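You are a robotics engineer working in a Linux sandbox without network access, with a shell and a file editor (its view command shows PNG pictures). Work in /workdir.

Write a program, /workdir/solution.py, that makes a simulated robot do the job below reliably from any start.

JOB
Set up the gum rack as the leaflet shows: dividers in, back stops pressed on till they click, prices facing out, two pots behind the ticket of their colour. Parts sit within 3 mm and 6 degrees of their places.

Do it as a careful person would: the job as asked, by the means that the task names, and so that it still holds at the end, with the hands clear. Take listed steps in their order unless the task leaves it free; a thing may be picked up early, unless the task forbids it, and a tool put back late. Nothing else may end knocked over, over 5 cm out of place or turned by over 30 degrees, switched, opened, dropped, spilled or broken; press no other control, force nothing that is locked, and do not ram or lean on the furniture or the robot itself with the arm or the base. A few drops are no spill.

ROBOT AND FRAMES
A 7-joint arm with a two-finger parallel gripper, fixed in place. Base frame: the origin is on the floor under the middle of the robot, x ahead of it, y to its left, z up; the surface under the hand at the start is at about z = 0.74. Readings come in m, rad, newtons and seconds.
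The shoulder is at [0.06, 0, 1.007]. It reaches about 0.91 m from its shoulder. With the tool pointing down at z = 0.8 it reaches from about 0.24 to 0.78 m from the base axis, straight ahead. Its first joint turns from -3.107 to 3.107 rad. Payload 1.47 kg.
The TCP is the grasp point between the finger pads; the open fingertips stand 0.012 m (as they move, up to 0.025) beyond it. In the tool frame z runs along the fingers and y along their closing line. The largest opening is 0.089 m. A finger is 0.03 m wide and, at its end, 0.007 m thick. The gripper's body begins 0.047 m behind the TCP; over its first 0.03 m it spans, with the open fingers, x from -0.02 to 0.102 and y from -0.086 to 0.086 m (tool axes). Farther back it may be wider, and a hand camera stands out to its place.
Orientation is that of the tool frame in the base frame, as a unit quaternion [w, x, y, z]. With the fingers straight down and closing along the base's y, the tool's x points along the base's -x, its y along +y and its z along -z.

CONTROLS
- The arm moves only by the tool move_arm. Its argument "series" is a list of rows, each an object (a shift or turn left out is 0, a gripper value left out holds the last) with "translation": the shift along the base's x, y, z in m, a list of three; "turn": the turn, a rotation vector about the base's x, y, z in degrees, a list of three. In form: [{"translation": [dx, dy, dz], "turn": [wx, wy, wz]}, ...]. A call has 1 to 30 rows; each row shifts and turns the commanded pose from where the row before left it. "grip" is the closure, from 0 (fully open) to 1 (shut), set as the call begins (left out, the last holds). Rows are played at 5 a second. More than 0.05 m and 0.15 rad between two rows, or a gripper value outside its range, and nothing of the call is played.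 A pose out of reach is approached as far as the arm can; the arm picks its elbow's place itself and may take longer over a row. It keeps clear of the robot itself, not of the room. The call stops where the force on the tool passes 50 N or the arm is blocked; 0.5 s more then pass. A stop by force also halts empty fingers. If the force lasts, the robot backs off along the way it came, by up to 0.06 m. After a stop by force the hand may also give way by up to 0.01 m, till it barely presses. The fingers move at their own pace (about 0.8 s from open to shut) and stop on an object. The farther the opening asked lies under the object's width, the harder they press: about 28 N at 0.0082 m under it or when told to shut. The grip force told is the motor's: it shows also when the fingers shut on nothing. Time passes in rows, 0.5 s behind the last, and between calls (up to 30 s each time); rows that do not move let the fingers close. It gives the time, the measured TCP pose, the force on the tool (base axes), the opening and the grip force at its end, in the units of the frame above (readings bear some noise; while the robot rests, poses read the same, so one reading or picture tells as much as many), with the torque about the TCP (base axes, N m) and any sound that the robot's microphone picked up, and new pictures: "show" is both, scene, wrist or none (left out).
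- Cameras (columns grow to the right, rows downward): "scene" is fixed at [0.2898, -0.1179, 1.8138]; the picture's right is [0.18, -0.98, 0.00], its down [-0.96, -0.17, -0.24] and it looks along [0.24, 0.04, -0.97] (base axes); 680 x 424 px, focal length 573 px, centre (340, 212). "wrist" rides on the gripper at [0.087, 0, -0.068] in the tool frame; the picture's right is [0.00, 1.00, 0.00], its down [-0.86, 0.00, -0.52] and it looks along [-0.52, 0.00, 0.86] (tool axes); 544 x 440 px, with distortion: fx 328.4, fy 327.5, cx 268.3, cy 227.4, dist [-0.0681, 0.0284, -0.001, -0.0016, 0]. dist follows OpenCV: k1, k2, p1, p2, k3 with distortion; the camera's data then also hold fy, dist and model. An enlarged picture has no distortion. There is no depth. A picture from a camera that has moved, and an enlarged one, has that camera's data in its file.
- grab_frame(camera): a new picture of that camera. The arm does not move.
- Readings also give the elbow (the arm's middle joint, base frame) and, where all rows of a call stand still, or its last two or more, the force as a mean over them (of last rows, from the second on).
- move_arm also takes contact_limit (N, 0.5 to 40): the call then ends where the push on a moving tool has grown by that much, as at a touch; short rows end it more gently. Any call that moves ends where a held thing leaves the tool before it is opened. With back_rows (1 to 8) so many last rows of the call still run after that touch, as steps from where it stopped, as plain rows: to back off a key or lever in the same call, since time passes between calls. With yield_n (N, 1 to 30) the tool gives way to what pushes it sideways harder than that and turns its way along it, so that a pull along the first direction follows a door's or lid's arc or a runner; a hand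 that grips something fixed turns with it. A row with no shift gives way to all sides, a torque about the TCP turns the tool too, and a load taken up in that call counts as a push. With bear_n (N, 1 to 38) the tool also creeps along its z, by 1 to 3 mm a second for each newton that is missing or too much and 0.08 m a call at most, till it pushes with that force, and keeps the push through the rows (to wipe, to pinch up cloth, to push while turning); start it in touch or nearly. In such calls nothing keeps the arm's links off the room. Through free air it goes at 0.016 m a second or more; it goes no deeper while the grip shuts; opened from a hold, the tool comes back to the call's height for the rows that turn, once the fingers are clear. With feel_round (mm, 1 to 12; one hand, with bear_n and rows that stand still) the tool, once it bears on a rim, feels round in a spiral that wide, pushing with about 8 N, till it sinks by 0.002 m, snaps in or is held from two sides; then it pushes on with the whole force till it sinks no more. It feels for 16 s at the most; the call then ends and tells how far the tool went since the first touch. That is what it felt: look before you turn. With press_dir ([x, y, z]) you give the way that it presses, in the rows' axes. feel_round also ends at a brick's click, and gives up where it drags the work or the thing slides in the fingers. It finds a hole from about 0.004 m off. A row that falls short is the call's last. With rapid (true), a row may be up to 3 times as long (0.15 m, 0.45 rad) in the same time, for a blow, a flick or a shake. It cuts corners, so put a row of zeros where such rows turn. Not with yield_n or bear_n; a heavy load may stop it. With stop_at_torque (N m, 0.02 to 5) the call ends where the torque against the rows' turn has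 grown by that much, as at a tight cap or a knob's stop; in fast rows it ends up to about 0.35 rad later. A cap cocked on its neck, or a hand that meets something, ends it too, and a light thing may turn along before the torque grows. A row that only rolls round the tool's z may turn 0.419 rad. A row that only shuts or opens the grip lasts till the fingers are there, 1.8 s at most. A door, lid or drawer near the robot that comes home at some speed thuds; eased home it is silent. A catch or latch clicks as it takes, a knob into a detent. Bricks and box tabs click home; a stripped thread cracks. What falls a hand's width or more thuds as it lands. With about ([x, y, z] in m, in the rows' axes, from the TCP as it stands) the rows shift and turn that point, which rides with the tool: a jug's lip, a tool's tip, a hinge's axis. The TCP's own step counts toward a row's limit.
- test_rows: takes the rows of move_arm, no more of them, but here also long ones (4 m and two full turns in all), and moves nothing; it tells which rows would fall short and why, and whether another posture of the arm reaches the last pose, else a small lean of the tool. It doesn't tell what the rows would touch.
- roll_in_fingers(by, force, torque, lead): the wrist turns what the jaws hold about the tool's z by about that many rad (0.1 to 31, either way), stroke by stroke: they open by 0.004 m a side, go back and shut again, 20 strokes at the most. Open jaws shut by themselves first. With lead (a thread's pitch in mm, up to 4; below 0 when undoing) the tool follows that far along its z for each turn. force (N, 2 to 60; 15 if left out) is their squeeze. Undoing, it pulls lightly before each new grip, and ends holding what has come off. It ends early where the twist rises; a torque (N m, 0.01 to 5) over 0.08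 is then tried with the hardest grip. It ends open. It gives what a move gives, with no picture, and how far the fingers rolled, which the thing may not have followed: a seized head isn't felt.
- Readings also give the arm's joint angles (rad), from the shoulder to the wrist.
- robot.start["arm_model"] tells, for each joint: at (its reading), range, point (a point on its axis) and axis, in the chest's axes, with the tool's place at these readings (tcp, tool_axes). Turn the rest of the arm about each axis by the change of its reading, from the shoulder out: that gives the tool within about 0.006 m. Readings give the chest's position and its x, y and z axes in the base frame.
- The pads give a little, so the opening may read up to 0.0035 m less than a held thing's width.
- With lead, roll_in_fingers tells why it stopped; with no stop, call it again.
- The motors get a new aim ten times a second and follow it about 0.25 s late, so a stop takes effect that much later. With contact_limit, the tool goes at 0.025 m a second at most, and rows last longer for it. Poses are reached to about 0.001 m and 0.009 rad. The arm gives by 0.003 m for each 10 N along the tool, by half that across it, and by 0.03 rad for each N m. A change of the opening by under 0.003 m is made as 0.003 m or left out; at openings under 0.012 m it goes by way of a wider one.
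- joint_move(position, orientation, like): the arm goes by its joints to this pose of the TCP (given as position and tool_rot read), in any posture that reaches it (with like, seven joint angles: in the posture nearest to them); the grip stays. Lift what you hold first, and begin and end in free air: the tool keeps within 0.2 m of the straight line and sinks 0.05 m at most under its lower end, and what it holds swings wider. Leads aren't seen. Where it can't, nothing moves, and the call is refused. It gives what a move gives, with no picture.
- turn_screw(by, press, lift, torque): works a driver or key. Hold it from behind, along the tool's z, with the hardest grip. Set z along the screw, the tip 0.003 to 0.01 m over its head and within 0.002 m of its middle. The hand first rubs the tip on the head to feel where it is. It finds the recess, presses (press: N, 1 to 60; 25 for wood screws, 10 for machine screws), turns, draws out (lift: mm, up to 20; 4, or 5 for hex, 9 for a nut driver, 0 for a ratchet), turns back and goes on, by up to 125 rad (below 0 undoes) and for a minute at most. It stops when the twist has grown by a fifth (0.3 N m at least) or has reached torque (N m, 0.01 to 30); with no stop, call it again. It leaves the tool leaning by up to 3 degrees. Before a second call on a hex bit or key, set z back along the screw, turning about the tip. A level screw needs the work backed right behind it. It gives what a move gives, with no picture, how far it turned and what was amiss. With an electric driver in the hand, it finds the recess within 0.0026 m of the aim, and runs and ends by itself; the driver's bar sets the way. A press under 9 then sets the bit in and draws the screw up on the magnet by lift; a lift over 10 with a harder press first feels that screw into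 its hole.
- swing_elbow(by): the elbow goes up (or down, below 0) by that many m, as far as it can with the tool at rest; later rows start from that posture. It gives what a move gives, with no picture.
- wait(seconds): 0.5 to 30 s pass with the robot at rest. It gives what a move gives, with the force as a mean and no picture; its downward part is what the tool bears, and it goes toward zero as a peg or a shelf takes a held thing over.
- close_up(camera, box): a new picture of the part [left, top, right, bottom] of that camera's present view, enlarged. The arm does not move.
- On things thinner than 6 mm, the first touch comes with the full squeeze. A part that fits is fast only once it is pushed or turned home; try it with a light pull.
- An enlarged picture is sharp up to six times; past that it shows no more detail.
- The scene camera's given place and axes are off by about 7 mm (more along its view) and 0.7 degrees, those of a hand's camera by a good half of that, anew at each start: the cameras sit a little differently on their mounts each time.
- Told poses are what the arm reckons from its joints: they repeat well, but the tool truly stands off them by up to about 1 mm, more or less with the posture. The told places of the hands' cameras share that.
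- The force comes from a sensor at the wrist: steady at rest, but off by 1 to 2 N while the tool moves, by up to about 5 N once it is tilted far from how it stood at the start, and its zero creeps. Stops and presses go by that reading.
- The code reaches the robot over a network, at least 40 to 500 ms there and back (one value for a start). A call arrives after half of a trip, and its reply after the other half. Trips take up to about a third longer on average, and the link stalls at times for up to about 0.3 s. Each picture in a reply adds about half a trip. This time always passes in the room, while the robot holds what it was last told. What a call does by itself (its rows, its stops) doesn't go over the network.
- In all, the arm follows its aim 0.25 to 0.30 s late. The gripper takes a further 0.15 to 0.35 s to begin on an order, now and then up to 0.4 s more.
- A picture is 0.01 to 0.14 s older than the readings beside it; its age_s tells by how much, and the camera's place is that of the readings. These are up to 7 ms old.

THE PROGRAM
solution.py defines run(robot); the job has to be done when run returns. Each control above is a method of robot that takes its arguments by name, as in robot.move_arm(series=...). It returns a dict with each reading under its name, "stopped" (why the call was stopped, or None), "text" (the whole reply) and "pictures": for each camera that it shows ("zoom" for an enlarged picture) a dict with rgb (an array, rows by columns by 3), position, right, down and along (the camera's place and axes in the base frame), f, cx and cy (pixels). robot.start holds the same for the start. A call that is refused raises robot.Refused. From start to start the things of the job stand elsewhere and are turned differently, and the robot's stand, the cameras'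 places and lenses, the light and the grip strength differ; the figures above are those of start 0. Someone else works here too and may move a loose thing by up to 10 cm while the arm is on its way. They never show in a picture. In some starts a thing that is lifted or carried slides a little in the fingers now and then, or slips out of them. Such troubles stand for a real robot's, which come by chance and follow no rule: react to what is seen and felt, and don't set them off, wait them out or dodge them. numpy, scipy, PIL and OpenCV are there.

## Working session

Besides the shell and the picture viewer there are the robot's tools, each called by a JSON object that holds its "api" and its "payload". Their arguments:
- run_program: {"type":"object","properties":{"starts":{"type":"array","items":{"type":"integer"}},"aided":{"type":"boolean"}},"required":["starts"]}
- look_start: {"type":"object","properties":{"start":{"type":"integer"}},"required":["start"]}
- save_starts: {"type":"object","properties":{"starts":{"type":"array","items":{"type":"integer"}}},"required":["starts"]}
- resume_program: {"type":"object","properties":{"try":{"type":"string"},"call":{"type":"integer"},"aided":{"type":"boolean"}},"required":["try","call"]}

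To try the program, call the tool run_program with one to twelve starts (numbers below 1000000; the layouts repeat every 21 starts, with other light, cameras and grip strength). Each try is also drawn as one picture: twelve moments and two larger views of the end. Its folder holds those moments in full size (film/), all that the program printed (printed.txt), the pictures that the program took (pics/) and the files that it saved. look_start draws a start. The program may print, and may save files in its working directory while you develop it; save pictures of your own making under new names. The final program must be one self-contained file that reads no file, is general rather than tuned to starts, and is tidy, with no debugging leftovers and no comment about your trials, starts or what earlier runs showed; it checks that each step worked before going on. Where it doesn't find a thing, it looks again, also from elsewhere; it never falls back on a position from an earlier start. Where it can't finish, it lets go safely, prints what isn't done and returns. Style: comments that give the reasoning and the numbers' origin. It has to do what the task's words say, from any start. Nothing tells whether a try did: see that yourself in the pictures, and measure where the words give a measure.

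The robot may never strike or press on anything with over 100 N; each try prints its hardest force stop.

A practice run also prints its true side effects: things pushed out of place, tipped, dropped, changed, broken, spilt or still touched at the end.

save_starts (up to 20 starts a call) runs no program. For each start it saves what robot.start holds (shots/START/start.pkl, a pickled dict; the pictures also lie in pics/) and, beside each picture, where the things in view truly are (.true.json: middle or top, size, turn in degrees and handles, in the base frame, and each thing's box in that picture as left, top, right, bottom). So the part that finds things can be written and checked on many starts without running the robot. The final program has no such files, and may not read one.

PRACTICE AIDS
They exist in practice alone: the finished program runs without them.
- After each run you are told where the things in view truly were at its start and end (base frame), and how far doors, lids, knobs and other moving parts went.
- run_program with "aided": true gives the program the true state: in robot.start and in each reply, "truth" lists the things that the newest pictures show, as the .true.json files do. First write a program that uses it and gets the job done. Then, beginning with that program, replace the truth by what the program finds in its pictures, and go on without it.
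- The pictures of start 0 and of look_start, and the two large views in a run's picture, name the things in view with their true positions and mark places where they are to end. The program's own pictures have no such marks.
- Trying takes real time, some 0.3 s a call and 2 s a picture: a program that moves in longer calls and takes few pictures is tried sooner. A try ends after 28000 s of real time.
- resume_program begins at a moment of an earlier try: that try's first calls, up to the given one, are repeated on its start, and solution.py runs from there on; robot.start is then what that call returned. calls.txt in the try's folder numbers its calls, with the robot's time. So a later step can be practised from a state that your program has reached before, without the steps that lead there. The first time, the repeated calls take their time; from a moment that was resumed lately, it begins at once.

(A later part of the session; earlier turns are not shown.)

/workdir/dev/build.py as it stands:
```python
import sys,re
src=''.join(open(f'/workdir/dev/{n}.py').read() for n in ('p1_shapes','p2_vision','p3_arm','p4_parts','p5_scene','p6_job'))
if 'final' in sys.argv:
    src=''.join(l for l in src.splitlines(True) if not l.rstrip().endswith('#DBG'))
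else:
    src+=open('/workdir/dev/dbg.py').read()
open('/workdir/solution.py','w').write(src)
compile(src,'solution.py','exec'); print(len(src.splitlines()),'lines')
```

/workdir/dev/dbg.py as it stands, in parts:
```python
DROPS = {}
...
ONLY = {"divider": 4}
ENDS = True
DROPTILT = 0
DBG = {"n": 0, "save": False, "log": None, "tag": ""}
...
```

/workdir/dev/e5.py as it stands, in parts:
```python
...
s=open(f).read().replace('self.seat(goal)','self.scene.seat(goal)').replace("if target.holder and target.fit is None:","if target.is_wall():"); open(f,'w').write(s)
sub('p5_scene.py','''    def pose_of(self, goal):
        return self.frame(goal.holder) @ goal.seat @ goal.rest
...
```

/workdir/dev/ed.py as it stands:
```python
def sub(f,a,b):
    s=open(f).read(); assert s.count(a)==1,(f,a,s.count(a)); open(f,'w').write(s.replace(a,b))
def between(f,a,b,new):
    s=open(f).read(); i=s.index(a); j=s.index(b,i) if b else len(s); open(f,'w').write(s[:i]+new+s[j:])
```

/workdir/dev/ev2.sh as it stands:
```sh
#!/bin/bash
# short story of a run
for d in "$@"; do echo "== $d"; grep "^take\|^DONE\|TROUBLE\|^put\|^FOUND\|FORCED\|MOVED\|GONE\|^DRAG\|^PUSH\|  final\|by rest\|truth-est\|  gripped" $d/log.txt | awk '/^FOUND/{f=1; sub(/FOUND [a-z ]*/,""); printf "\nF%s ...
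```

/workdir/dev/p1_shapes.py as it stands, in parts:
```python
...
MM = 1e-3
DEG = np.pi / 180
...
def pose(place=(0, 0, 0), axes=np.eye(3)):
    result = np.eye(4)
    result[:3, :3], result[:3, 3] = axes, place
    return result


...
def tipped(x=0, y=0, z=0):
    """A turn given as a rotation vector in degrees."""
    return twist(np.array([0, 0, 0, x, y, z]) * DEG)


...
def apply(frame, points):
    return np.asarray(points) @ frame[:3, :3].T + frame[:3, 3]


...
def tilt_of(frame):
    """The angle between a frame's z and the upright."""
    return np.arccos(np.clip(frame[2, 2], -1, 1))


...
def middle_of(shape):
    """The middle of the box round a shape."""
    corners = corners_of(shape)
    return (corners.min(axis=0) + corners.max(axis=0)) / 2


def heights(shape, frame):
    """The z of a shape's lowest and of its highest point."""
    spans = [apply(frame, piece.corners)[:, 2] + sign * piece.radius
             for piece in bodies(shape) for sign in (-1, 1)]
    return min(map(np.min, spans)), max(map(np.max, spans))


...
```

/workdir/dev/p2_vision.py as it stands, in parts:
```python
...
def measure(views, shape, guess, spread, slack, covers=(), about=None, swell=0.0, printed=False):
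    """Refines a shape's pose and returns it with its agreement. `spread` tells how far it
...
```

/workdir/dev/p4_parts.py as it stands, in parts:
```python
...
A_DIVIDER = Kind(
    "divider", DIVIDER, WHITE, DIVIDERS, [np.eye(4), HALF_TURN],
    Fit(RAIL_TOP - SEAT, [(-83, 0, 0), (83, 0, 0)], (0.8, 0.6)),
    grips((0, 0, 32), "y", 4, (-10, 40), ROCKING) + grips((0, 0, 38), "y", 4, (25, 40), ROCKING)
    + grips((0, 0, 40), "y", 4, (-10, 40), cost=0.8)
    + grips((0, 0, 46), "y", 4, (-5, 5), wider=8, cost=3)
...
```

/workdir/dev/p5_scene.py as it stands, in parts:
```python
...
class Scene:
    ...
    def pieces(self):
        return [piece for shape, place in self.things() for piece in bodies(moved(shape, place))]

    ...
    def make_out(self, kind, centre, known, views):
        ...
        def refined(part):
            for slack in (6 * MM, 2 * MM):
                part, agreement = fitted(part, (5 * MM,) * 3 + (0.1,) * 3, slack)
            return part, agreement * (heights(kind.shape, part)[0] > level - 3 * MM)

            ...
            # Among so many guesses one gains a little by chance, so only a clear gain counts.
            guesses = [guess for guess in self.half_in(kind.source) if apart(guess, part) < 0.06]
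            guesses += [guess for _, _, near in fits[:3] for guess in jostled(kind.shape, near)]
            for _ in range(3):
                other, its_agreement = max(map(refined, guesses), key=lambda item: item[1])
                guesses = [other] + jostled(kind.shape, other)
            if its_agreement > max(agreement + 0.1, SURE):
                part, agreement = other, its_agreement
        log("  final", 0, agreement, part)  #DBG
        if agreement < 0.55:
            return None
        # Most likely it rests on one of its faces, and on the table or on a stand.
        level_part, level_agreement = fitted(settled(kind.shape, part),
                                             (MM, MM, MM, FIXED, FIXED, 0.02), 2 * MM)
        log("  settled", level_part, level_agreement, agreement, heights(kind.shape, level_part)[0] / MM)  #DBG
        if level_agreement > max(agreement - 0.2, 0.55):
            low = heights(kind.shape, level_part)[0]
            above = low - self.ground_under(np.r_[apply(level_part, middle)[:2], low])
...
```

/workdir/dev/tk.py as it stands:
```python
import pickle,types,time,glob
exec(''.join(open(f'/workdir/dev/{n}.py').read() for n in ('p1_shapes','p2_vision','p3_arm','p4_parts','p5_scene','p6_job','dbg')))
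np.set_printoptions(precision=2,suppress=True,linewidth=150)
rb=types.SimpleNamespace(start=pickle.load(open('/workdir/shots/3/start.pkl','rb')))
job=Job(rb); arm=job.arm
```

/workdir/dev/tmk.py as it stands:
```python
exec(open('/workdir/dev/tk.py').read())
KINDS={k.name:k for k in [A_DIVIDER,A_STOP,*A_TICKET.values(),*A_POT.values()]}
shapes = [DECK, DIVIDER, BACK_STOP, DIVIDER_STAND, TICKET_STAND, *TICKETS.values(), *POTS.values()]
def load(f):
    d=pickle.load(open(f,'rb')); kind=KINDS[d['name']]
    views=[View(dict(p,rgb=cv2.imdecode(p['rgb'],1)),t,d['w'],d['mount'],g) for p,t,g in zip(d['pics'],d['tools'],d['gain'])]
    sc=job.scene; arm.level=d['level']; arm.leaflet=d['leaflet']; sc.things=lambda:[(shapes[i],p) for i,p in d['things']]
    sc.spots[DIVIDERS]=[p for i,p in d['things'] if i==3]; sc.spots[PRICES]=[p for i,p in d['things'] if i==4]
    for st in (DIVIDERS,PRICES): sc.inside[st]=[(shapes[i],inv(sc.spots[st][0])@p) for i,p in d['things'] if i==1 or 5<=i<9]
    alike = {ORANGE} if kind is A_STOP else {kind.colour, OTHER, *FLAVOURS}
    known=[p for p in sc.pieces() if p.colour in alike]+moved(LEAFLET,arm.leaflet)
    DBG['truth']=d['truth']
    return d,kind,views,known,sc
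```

```bash
cd /workdir && dev/ev2.sh runs/046_* | cut -c1-120 | head -24; dev/sum.sh runs/046_* | cut -c1-400; cp dev/old/v039/solution.py solution.py
```

```text
== runs/046_start64
  1  take<74 -0 43|0 180 0| w4 g4 put-deck DONE
  1  take<-74 0 43|180 0 0| w4 g4 put-deck !SLIP divider <556 76.
  1 F<566 97 799|18 -174 1| a87 e[0 0 -0.30] -78 -168 5 restinf/None !there is no way to move
  1 F<562 97 755|-6 -1 -168| a99 e[0 -0 0.22] -78 -168 5 take<1 -0 45|-0 -175 -0| w4 g4 put-deck DONE
  2  take<-74 0 43|180 0 0| w4 g4 put-deck DONE

== runs/046_start66
  3  take<-74 0 43|180 0 0| w4 g4 put-deck DONE
  1  take<0 0 45|180 0 0| w4 g4 put-deck DONE


== runs/046_start64 [-0.14 -0.83 -1.99 -4.80 2.58 7.77] [1.00 0.93 0.96 0.99] <462.2 -78.
 |d: -0.4 |d: SLIP H FOUND !there is no way to move the H FOUND |d: -0.9 |d: -0.5 |d: -1.2
slip divider [0.556 0.076 0.845] 
The rack is set up.

== runs/046_start66 [-0.29 -0.09 -2.81 1.96 1.88 -5.33] [1.00 0.98 0.94 0.98] <535.7 22.7
 |d: -0.5 |d: SLID[0.03,1.44,6.77/1.00 -1.2 |d: SLID[0.13,3.03,17.04/0.99 -3.2 |d: -0.8
The rack is set up.
```

```bash
cd /workdir/dev && export OMP_NUM_THREADS=1 OPENBLAS_NUM_THREADS=1 && cat > tflip.py <<'E'
exec(open('/workdir/dev/tmk.py').read())
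r={}
for i in (0,1): r.update(pickle.load(open(f'/tmp/base{i}.pkl','rb')))
log=lambda *a:None
rows=[]
for f,v in sorted(r.items()):
    if v['name']!='divider' or v['near'] is None or v['near'][3] is None or norm(v['near'][0])>4 or 75<v['near'][3]<105: continue
    d,kind,views,known,sc=load(f)
    level, middle, covers = arm.level, middle_of(kind.shape), sc.pieces()
    def fitted(guess):
        for slack in (6*MM,2*MM):
            guess,a=measure(views, kind.shape, guess, (5*MM,)*3+(0.1,)*3, slack, covers, pose(apply(guess, middle)))
        return a*(heights(kind.shape,guess)[0]>level-3*MM),guess
    p,s,a=max(v['fits'],key=lambda x:x[2]+0.5*x[1])
    b,q=fitted(p@pose(middle)@tipped(x=180)@pose(-middle))
    right=abs(tilt_of(p)/DEG-v['near'][3])<30
    rows.append((right,round(float(b-a),3),v['near'][3]))
print('wrong first:',[x[1:] for x in rows if not x[0]])
print('right first:',len([x for x in rows if x[0]]),sorted([x[1:] for x in rows if x[0]])[-10:])
print('truly upside down',sum(x[2]>90 for x in rows))
E
python3 tflip.py
```

```text
wrong first: [(0.101, 8), (0.061, 8), (0.068, 5), (0.084, 6), (0.017, 45), (0.121, 11), (0.063, 11), (-0.983, 60), (-0.979, 58)]
right first: 104 [(-0.081, 21), (-0.079, 61), (-0.077, 61), (-0.076, 61), (-0.065, 11), (-0.06, 11), (-0.055, 16), (-0.026, 165), (0.016, 8), (0.054, 0)]
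truly upside down 7
```

```bash
cd /workdir/dev && python3 - <<'E'
from ed import *
f='p5_scene.py'
sub(f,'''        log("  final", 0, agreement, part)  #DBG
''','''        if kind is A_DIVIDER:       # upside down it differs only by two rounded corners
            other, its_agreement = refined(part @ pose(middle) @ tipped(x=180) @ pose(-middle))
            if its_agreement > agreement + 0.03:
                part, agreement = other, its_agreement
        log("  final", 0, agreement, part)  #DBG
''')
import re
s=open('dbg.py').read()
s=re.sub(r'^DROPS = .*$','DROPS = {"divider": (0, 0.05)}',s,flags=re.M)
s=s.replace('ENDS = True','ENDS = False')
open('dbg.py','w').write(s)
E
python3 build.py
```

```text
2641 lines
```

{"api": "run_program", "payload": {"starts": [64,63,67,89,93], "aided": true}}

```text
start 64: the program ran to its end; ended at 826 s after 380 calls; force stops 0; side effects: none; picture: runs/047_start64/film.png
truly, at the start (base frame, m): lane deck middle [0.462, -0.078, 0.752], turned -18.0 degrees; lane divider middle [0.553, 0.2, 0.772], turned -77.0 degrees; lane divider middle [0.561, 0.167, 0.772], turned -77.0 degrees; lane divider middle [0.568, 0.134, 0.772], turned -77.0 degrees; lane divider middle [0.576, 0.101, 0.772], turned -77.0 degrees; mint price ticket middle [0.567, 0.296, 0.774], turned -86.0 degrees; mint gum pot middle [0.719, -0.38, 0.78], turned 14.0 degrees; mint gum pot middle [0.64, -0.215, 0.78], turned -16.0 degrees; peach price ticket middle [0.615, 0.3, 0.774], turned -86.0 degrees; peach gum pot middle [0.621, -0.296, 0.78], turned 25.0 degrees; peach gum pot middle [0.579, -0.462, 0.78], turned 1.0 degrees; blueberry price ticket middle [0.519, 0.293, 0.774], turned -86.0 degrees; blueberry gum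 pot middle [0.605, -0.38, 0.78], turned 50.0 degrees; blueberry gum pot middle [0.434, -0.326, 0.78], turned 4.0 degrees; back stop middle [0.38, 0.246, 0.771], turned -77.0 degrees; back stop middle [0.762, 0.392, 0.771], turned -78.0 degrees
truly, at the end (base frame, m): lane deck middle [0.462, -0.078, 0.752], turned -18.0 degrees; lane divider middle [0.375, -0.046, 0.773], turned -18.0 degrees; lane divider middle [0.434, -0.066, 0.773], turned 162.0 degrees; lane divider middle [0.552, -0.105, 0.773], turned 162.0 degrees; lane divider middle [0.491, -0.086, 0.773], turned -18.0 degrees; mint price ticket middle [0.567, 0.296, 0.774], turned -86.0 degrees; mint gum pot middle [0.719, -0.38, 0.78], turned 14.0 degrees; mint gum pot middle [0.64, -0.215, 0.78], turned -16.0 degrees; peach price ticket middle [0.615, 0.3, 0.774], turned -86.0 degrees; peach gum pot middle [0.621, -0.296, 0.78], turned 25.0 degrees; peach gum pot middle [0.579, -0.462, 0.78], turned 1.0 degrees; blueberry price ticket middle [0.519, 0.293, 0.774], turned -86.0 degrees; blueberry gum pot middle [0.605, -0.38, 0.78], turned 50.0 degrees; blueberry gum pot middle [0.434, -0.326, 0.78], turned 4.0 degrees; back stop middle [0.38, 0.246, 0.771], turned -77.0 degrees; back stop middle [0.762, 0.392, 0.771], turned -78.0 degrees
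slip divider [0.532 0.099 0.845] 
The rack is set up.

start 63: the program ran to its end; ended at 863 s after 413 calls; force stops 0; side effects: none; picture: runs/047_start63/film.png
truly, at the start (base frame, m): lane deck middle [0.49, -0.055, 0.752], turned -19.0 degrees; lane divider middle [0.587, 0.215, 0.772], turned -92.0 degrees; lane divider middle [0.586, 0.181, 0.772], turned -92.0 degrees; lane divider middle [0.585, 0.147, 0.772], turned -92.0 degrees; lane divider middle [0.584, 0.113, 0.772], turned -92.0 degrees; mint price ticket middle [0.606, 0.306, 0.774], turned -89.0 degrees; mint gum pot middle [0.728, -0.412, 0.78], turned -10.0 degrees; mint gum pot middle [0.51, -0.244, 0.78], turned -36.0 degrees; peach price ticket middle [0.654, 0.307, 0.774], turned -89.0 degrees; peach gum pot middle [0.626, -0.261, 0.78], turned 33.0 degrees; peach gum pot middle [0.439, -0.328, 0.78], turned -16.0 degrees; blueberry price ticket middle [0.558, 0.305, 0.774], turned -89.0 degrees; blueberry gum pot middle [0.555, -0.418, 0.78], turned 72.0 degrees; blueberry gum pot middle [0.521, -0.328, 0.78], turned 21.0 degrees; back stop middle [0.393, 0.305, 0.771], turned -84.0 degrees; back stop middle [0.758, 0.281, 0.771], turned -111.0 degrees
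truly, at the end (base frame, m): lane deck middle [0.49, -0.055, 0.752], turned -19.0 degrees; lane divider middle [0.579, -0.084, 0.773], turned -19.0 degrees; lane divider middle [0.521, -0.063, 0.773], turned -19.0 degrees; lane divider middle [0.462, -0.042, 0.773], turned -20.0 degrees; lane divider middle [0.403, -0.022, 0.773], turned 161.0 degrees; mint price ticket middle [0.606, 0.306, 0.774], turned -89.0 degrees; mint gum pot middle [0.728, -0.412, 0.78], turned -10.0 degrees; mint gum pot middle [0.51, -0.244, 0.78], turned -36.0 degrees; peach price ticket middle [0.654, 0.307, 0.774], turned -89.0 degrees; peach gum pot middle [0.626, -0.261, 0.78], turned 33.0 degrees; peach gum pot middle [0.439, -0.328, 0.78], turned -16.0 degrees; blueberry price ticket middle [0.558, 0.305, 0.774], turned -89.0 degrees; blueberry gum pot middle [0.555, -0.418, 0.78], turned 72.0 degrees; blueberry gum pot middle [0.521, -0.328, 0.78], turned 21.0 degrees; back stop middle [0.393, 0.305, 0.771], turned -84.0 degrees; back stop middle [0.758, 0.281, 0.771], turned -111.0 degrees
slip divider [0.544 0.084 0.844] thud
slip divider [0.641 0.062 0.75 ] thud
The rack is set up.

start 67: the program ran to its end; ended at 724 s after 327 calls; force stops 0; side effects: none; picture: runs/047_start67/film.png
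truly, at the start (base frame, m): lane deck middle [0.528, -0.065, 0.752], turned 98.0 degrees; lane divider middle [0.583, 0.202, 0.772], turned -86.0 degrees; lane divider middle [0.585, 0.169, 0.772], turned -86.0 degrees; lane divider middle [0.588, 0.135, 0.772], turned -86.0 degrees; lane divider middle [0.591, 0.101, 0.772], turned -86.0 degrees; mint price ticket middle [0.529, 0.291, 0.774], turned -101.0 degrees; mint gum pot middle [0.527, -0.533, 0.78], turned -81.0 degrees; mint gum pot middle [0.472, -0.242, 0.78], turned -2.0 degrees; peach price ticket middle [0.577, 0.281, 0.774], turned -101.0 degrees; peach gum pot middle [0.694, -0.234, 0.78], turned -4.0 degrees; peach gum pot middle [0.554, -0.457, 0.78], turned 5.0 degrees; blueberry price ticket middle [0.482, 0.3, 0.774], turned -101.0 degrees; blueberry gum pot middle [0.613, -0.38, 0.78], turned 75.0 degrees; blueberry gum pot middle [0.529, -0.348, 0.78], turned 20.0 degrees; back stop middle [0.388, 0.36, 0.771], turned -110.0 degrees; back stop middle [0.65, 0.406, 0.771], turned -76.0 degrees
truly, at the end (base frame, m): lane deck middle [0.529, -0.065, 0.752], turned 98.0 degrees; lane divider middle [0.514, 0.027, 0.773], turned -82.0 degrees; lane divider middle [0.522, -0.034, 0.773], turned -82.0 degrees; lane divider middle [0.531, -0.096, 0.773], turned -82.0 degrees; lane divider middle [0.539, -0.157, 0.773], turned -82.0 degrees; mint price ticket middle [0.53, 0.29, 0.774], turned -101.0 degrees; mint gum pot middle [0.527, -0.533, 0.78], turned -81.0 degrees; mint gum pot middle [0.472, -0.242, 0.78], turned -2.0 degrees; peach price ticket middle [0.577, 0.281, 0.774], turned -101.0 degrees; peach gum pot middle [0.694, -0.234, 0.78], turned -4.0 degrees; peach gum pot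 middle [0.554, -0.457, 0.78], turned 5.0 degrees; blueberry price ticket middle [0.482, 0.299, 0.774], turned -101.0 degrees; blueberry gum pot middle [0.613, -0.38, 0.78], turned 75.0 degrees; blueberry gum pot middle [0.529, -0.348, 0.78], turned 20.0 degrees; back stop middle [0.388, 0.36, 0.771], turned -110.0 degrees; back stop middle [0.65, 0.406, 0.771], turned -76.0 degrees
slip divider [0.581 0.054 0.846] thud
The rack is set up.

start 89: the program ran to its end; ended at 508 s after 268 calls; force stops 0; side effects: none; picture: runs/047_start89/film.png
truly, at the start (base frame, m): lane deck middle [0.532, -0.103, 0.752], turned -1.0 degrees; lane divider middle [0.641, 0.166, 0.772], turned -89.0 degrees; lane divider middle [0.641, 0.132, 0.772], turned -89.0 degrees; lane divider middle [0.642, 0.098, 0.772], turned -89.0 degrees; lane divider middle [0.642, 0.064, 0.772], turned -89.0 degrees; mint price ticket middle [0.503, 0.283, 0.774], turned -87.0 degrees; mint gum pot middle [0.665, -0.468, 0.78], turned -8.0 degrees; mint gum pot middle [0.45, -0.265, 0.78], turned -14.0 degrees; peach price ticket middle [0.551, 0.285, 0.774], turned -87.0 degrees; peach gum pot middle [0.699, -0.199, 0.78], turned 25.0 degrees; peach gum pot middle [0.408, -0.449, 0.78], turned -158.0 degrees; blueberry price ticket middle [0.455, 0.28, 0.774], turned -87.0 degrees; blueberry gum pot middle [0.615, -0.36, 0.78], turned 51.0 degrees; blueberry gum pot middle [0.558, -0.273, 0.78], turned -129.0 degrees; back stop middle [0.466, 0.389, 0.771], turned -63.0 degrees; back stop middle [0.744, 0.258, 0.771], turned -125.0 degrees
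truly, at the end (base frame, m): lane deck middle [0.532, -0.103, 0.752], turned -1.0 degrees; lane divider middle [0.624, -0.102, 0.773], turned -1.0 degrees; lane divider middle [0.562, -0.102, 0.773], turned -1.0 degrees; lane divider middle [0.501, -0.101, 0.773], turned -1.0 degrees; lane divider middle [0.438, -0.1, 0.773], turned -1.0 degrees; mint price ticket middle [0.503, 0.283, 0.774], turned -87.0 degrees; mint gum pot middle [0.665, -0.468, 0.78], turned -8.0 degrees; mint gum pot middle [0.45, -0.265, 0.78], turned -14.0 degrees; peach price ticket middle [0.551, 0.285, 0.774], turned -87.0 degrees; peach gum pot middle [0.699, -0.199, 0.78], turned 25.0 degrees; peach gum pot middle [0.408, -0.449, 0.78], turned -158.0 degrees; blueberry price ticket middle [0.455, 0.28, 0.774], turned -87.0 degrees; blueberry gum pot middle [0.615, -0.36, 0.78], turned 51.0 degrees; blueberry gum pot middle [0.558, -0.273, 0.78], turned -129.0 degrees; back stop middle [0.466, 0.389, 0.771], turned -63.0 degrees; back stop middle [0.744, 0.258, 0.771], turned -125.0 degrees
slip divider [0.595 0.026 0.845] 
The rack is set up.

start 93: the program ran to its end; ended at 454 s after 236 calls; force stops 0; side effects: none; picture: runs/047_start93/film.png
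truly, at the start (base frame, m): lane deck middle [0.636, 0.057, 0.752], turned 4.0 degrees; lane divider middle [0.446, 0.321, 0.772], turned -79.0 degrees; lane divider middle [0.453, 0.288, 0.772], turned -79.0 degrees; lane divider middle [0.459, 0.255, 0.772], turned -79.0 degrees; lane divider middle [0.466, 0.221, 0.772], turned -79.0 degrees; mint price ticket middle [0.655, 0.303, 0.774], turned -85.0 degrees; mint gum pot middle [0.623, -0.34, 0.78], turned -21.0 degrees; mint gum pot middle [0.41, -0.078, 0.78], turned -152.0 degrees; peach price ticket middle [0.703, 0.308, 0.774], turned -85.0 degrees; peach gum pot middle [0.683, -0.115, 0.78], turned 16.0 degrees; peach gum pot middle [0.511, -0.319, 0.78], turned -11.0 degrees; blueberry price ticket middle [0.607, 0.299, 0.774], turned -85.0 degrees; blueberry gum pot middle [0.733, -0.238, 0.78], turned 50.0 degrees; blueberry gum pot middle [0.533, -0.229, 0.78], turned 13.0 degrees; back stop middle [0.633, 0.431, 0.771], turned -125.0 degrees; back stop middle [0.736, 0.417, 0.771], turned -128.0 degrees
truly, at the end (base frame, m): lane deck middle [0.636, 0.057, 0.752], turned 4.0 degrees; lane divider middle [0.728, 0.068, 0.773], turned 4.0 degrees; lane divider middle [0.667, 0.062, 0.773], turned 4.0 degrees; lane divider middle [0.604, 0.057, 0.773], turned 4.0 degrees; lane divider middle [0.543, 0.052, 0.773], turned 4.0 degrees; mint price ticket middle [0.655, 0.303, 0.774], turned -85.0 degrees; mint gum pot middle [0.623, -0.34, 0.78], turned -21.0 degrees; mint gum pot middle [0.41, -0.078, 0.78], turned -152.0 degrees; peach price ticket middle [0.703, 0.308, 0.774], turned -85.0 degrees; peach gum pot middle [0.683, -0.115, 0.78], turned 16.0 degrees; peach gum pot middle [0.511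, -0.319, 0.78], turned -11.0 degrees; blueberry price ticket middle [0.607, 0.299, 0.774], turned -85.0 degrees; blueberry gum pot middle [0.733, -0.238, 0.78], turned 50.0 degrees; blueberry gum pot middle [0.533, -0.229, 0.78], turned 13.0 degrees; back stop middle [0.633, 0.431, 0.771], turned -125.0 degrees; back stop middle [0.736, 0.417, 0.771], turned -128.0 degrees
slip divider [0.486 0.177 0.844] thud
The rack is set up.
```

```bash
cd /workdir && dev/ev2.sh runs/047_* | cut -c1-140 | grep -v "^  .  take<[-0 ]*45|[0-9 -]*| w4 g4 put-deck DONE"; cp dev/old/v039/solution.py solution.py
```

```text
== runs/047_start63
  1  take<0 0 45|180 0 0| w4 g3 DROP !SLIP divider <544 83.
  1 F<571 90 742|-3 -125 125| a89 e[-0 0 0.52] -96 177 90 restinf/None DRAG [78 -16 0.00]
  1 F<648 31 742|3 125 125| a73 e[-0 -0 -0.59] -93 177 90 rest3.73/0 take<0 -21 21|-90 -0 -0| w43 g44 put-divider !SLIP divider <641 61.
  1 F<643 101 769|-2 -163 73| a95 e[0 -1 -0.24] 88 178 131 restinf/None PUSH-NUDGE [-1 -50 0.00]
  1 F<643 94 742|90 -1 -1| a82 e[0 -0 0.33] -76 -2 90 rest6.05/1 take<47 22 21|89 3 3| w43 !hand does not get to th
  1 F<643 94 742|-2 -126 126| a96 e[-0 0 0.62] -76 178 90 rest6.22/1 take<72 23 21|89 7 7| w43 g44 put-deck
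  1 F<380 -170 742|-89 15 -15| a89 e[0 0 -0.51] 71 -19 90 rest5.24/1 take<62 21 21|-0 -127 127| w43 g44 put-deck
  1 F<393 -140 739|-13 3 -30| a95 e[0 -0 1.34] 59 -30 13 take<0 0 59|180 0 0| w4 g3 put-deck DONE
  3  take<0 0 45|180 0 0| w4 g3 put-deck DONE

== runs/047_start64
  1  take<0 0 45|180 0 0| w4 g4 DROP !SLIP divider <531 98.
  1 F<553 117 762|-5 46 -161| a92 e[0 -0 -0.17] -77 -167 32 take<-0 -0 45|0 180 0| w4 g13 !fingers did not close o
  1 F<553 120 761|-5 43 -162| a93 e[0 -1 -0.11] -77 -167 30 LEAVE take<0 0 45|180 0 0| w4 g4 put-deck DONE
  1  take<0 0 45|180 0 0| w4 !divider is not where it BACK
  1 F<552 123 762|-4 43 -162| a99 e[0 -0 -0.31] -78 -167 30 take<-0 -0 45|0 180 0| w4 g13 !fingers did not close o
  1 F<552 128 762|-4 43 -162| a97 e[0 -0 0.61] -78 -168 30 take<0 0 45|180 0 0| w4 g13 !fingers did not close o
  1 F<558 186 749|1 -10 -168| a98 e[-0 -0 0.82] -78 -168 8 take<-0 -0 45|0 180 0| w4 g4 put-deck DONE
  1  take<0 0 45|180 0 0| w4 !hand met something on i take<0 0 45|180 0 0| w4 !hand met something on i take<-66 0 43|180 0 0| w4 !hand met s
  1 
  1 F<552 116 764|12 -121 -121| a90 e[0 -0 1.12] -120 -168 90 rest3.86/0 take<0 -21 21|-90 -0 -0| w43 g44 put-divider
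  1 F<579 93 739|1 -13 -167| a99 e[-0 -0 0.74] -78 -168 9 take<-0 -0 53|0 180 0| w4 g4 put-deck DONE

== runs/047_start67
  1  take<-0 -0 45|0 180 0| w4 g4 DROP !SLIP divider <580 54.
  1 F<586 85 765|-5 124 -124| a96 e[-0 0 -0.04] -82 -174 84 rest4.80/0 take<62 -21 21|-0 -127 -127| w43 g32 !fingers did not close o
  1 F<588 85 741|-3 80 -156| a100 e[-0 1 0.48] -86 -175 53 restinf/None PUSH-NUDGE [-130 -10 0.00]
  1 F<462 75 741|-3 100 -145| a98 e[-0 0 -0.13] -86 -175 73 restinf/None PUSH-NUDGE [-130 -9 0.00]
  1 F<335 68 743|-4 125 -125| a83 e[-0 1 -0.14] -86 -176 90 rest4.00/1 DRAG [37 114 0.00]
  1 F<371 185 743|-5 124 -124| a99 e[-0 1 -0.25] -85 -175 90 rest4.82/0 take<62 -21 21|-0 -127 -127| w43 g43 put-ticket
  1 F<514 343 741|-0 -19 176| a96 e[-0 -0 -1.44] -92 177 13 take<1 -0 53|-0 -175 -0| w4 g4 put-deck DONE

== runs/047_start89
  1  take<0 0 45|180 0 0| w4 g4 DROP !SLIP divider <595 26.
  1 F<622 42 742|-3 125 -125| a96 e[0 0 -0.60] -87 -177 90 restinf/None DRAG [-80 0 0.00]
  1 F<542 42 742|-3 125 -125| a96 e[-0 0 -0.39] -87 -177 90 restinf/None DRAG [-120 0 0.00]
  1 F<422 42 742|-2 126 -126| a91 e[-0 0 -0.35] -88 -177 90 rest4.33/0 take<35 -21 21|-0 -127 -127| w43 g44 put-divider
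  1 F<631 42 739|0 -10 -178| a95 e[0 -0 0.82] 91 -179 7 take<-0 -0 53|0 180 0| w4 g4 put-deck DONE

== runs/047_start93
  1  take<0 0 45|180 0 0| w4 g4 DROP !SLIP divider <486 177
  1 F<474 201 741|-9 122 -122| a85 e[-0 -0 0.08] -81 -171 90 restinf/None DRAG [-109 -48 0.00]
  1 F<367 153 741|-9 122 -122| a95 e[-0 -0 -0.09] -81 -171 90 rest3.69/1 take<-0 21 21|90 0 0| w43 g43 put-divider
  1 F<404 182 740|2 -24 -167| a81 e[0 -1 0.64] 101 -169 12 take<-0 -0 53|0 180 0| w4 g4 put-deck DONE
```

```bash
cd /workdir/dev && ls && ls old && wc -l p*.py && cat build.py && md5sum ../solution.py
```

```text
base.py
build.py
chk.py
chk2.py
col.py
core.py
dbg.py
deckshift.py
e1.py
e2.py
e3.py
e30.py
e31.py
e32.py
e33.py
e34.py
e35.py
e36.py
e4.py
e5.py
ed.py
endchk.py
ev.sh
ev2.sh
fake.py
final_check.py
fitdeck.py
fitrest.py
fitstop.py
h1.pkl
h2.pkl
jstat.py
leaf.py
m.png
m2.png
m3.png
mont.py
o.txt
o1.txt
o2.txt
old
ortho.py
p1_shapes.py
p2_vision.py
p3_arm.py
p4_parts.py
p5_scene.py
p6_job.py
picsat.py
replay.py
s_fit001.jpg
s_fit002.jpg
s_fit003.jpg
s_fit004.jpg
s_fit005.jpg
s_fit006.jpg
s_fit007.jpg
s_fit008.jpg
s_fit009.jpg
s_fit010.jpg
s_fit011.jpg
s_fit012.jpg
s_fit013.jpg
s_fit014.jpg
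s_fit015.jpg
s_fit016.jpg
s_fit017.jpg
s_fit018.jpg
s_fit019.jpg
s_fit020.jpg
s_fit021.jpg
s_fit022.jpg
s_fit023.jpg
s_fit024.jpg
s_fit025.jpg
s_fit026.jpg
s_fit027.jpg
s_fit028.jpg
s_fit029.jpg
s_fit030.jpg
seq.py
showL.py
sum.sh
t1.py
t12.py
t12b.py
t13.py
t13b.py
t13c.py
t13m.py
t13n.py
t2.py
t3.py
t4.py
t5.py
t6.py
t7.py
tatt.py
tbase.py
tcmp.py
tcmp2.py
tcount.py
tcre.py
tdeck.py
tfar.py
tflip.py
theld2.py
theld3.py
theld4.py
theld5.py
tjos.py
tjos2.py
tk.py
tlab.py
tlane.py
tmk.py
tnew.py
tout.py
tplan.py
tplan2.py
trel.py
tstock.py
tstock2.py
tstr2.py
tstray.py
tt.py
tv.py
tview.py
twist.py
twz.py
dbg.py
p1_shapes.py
p2_vision.py
p3_arm.py
p4_job.py
p4_job_v2.py
v014
v022
v025
v028
v031
v033
v035
v039
v044
   293 p1_shapes.py
   433 p2_vision.py
   316 p3_arm.py
   259 p4_parts.py
   410 p5_scene.py
   791 p6_job.py
     8 picsat.py
  2510 total
import sys,re
src=''.join(open(f'/workdir/dev/{n}.py').read() for n in ('p1_shapes','p2_vision','p3_arm','p4_parts','p5_scene','p6_job'))
if 'final' in sys.argv:
    src=''.join(l for l in src.splitlines(True) if not l.rstrip().endswith('#DBG'))
else:
    src+=open('/workdir/dev/dbg.py').read()
open('/workdir/solution.py','w').write(src)
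compile(src,'solution.py','exec'); print(len(src.splitlines()),'lines')
b49c598146cd7920e6703e93299eaeb1  ../solution.py
```

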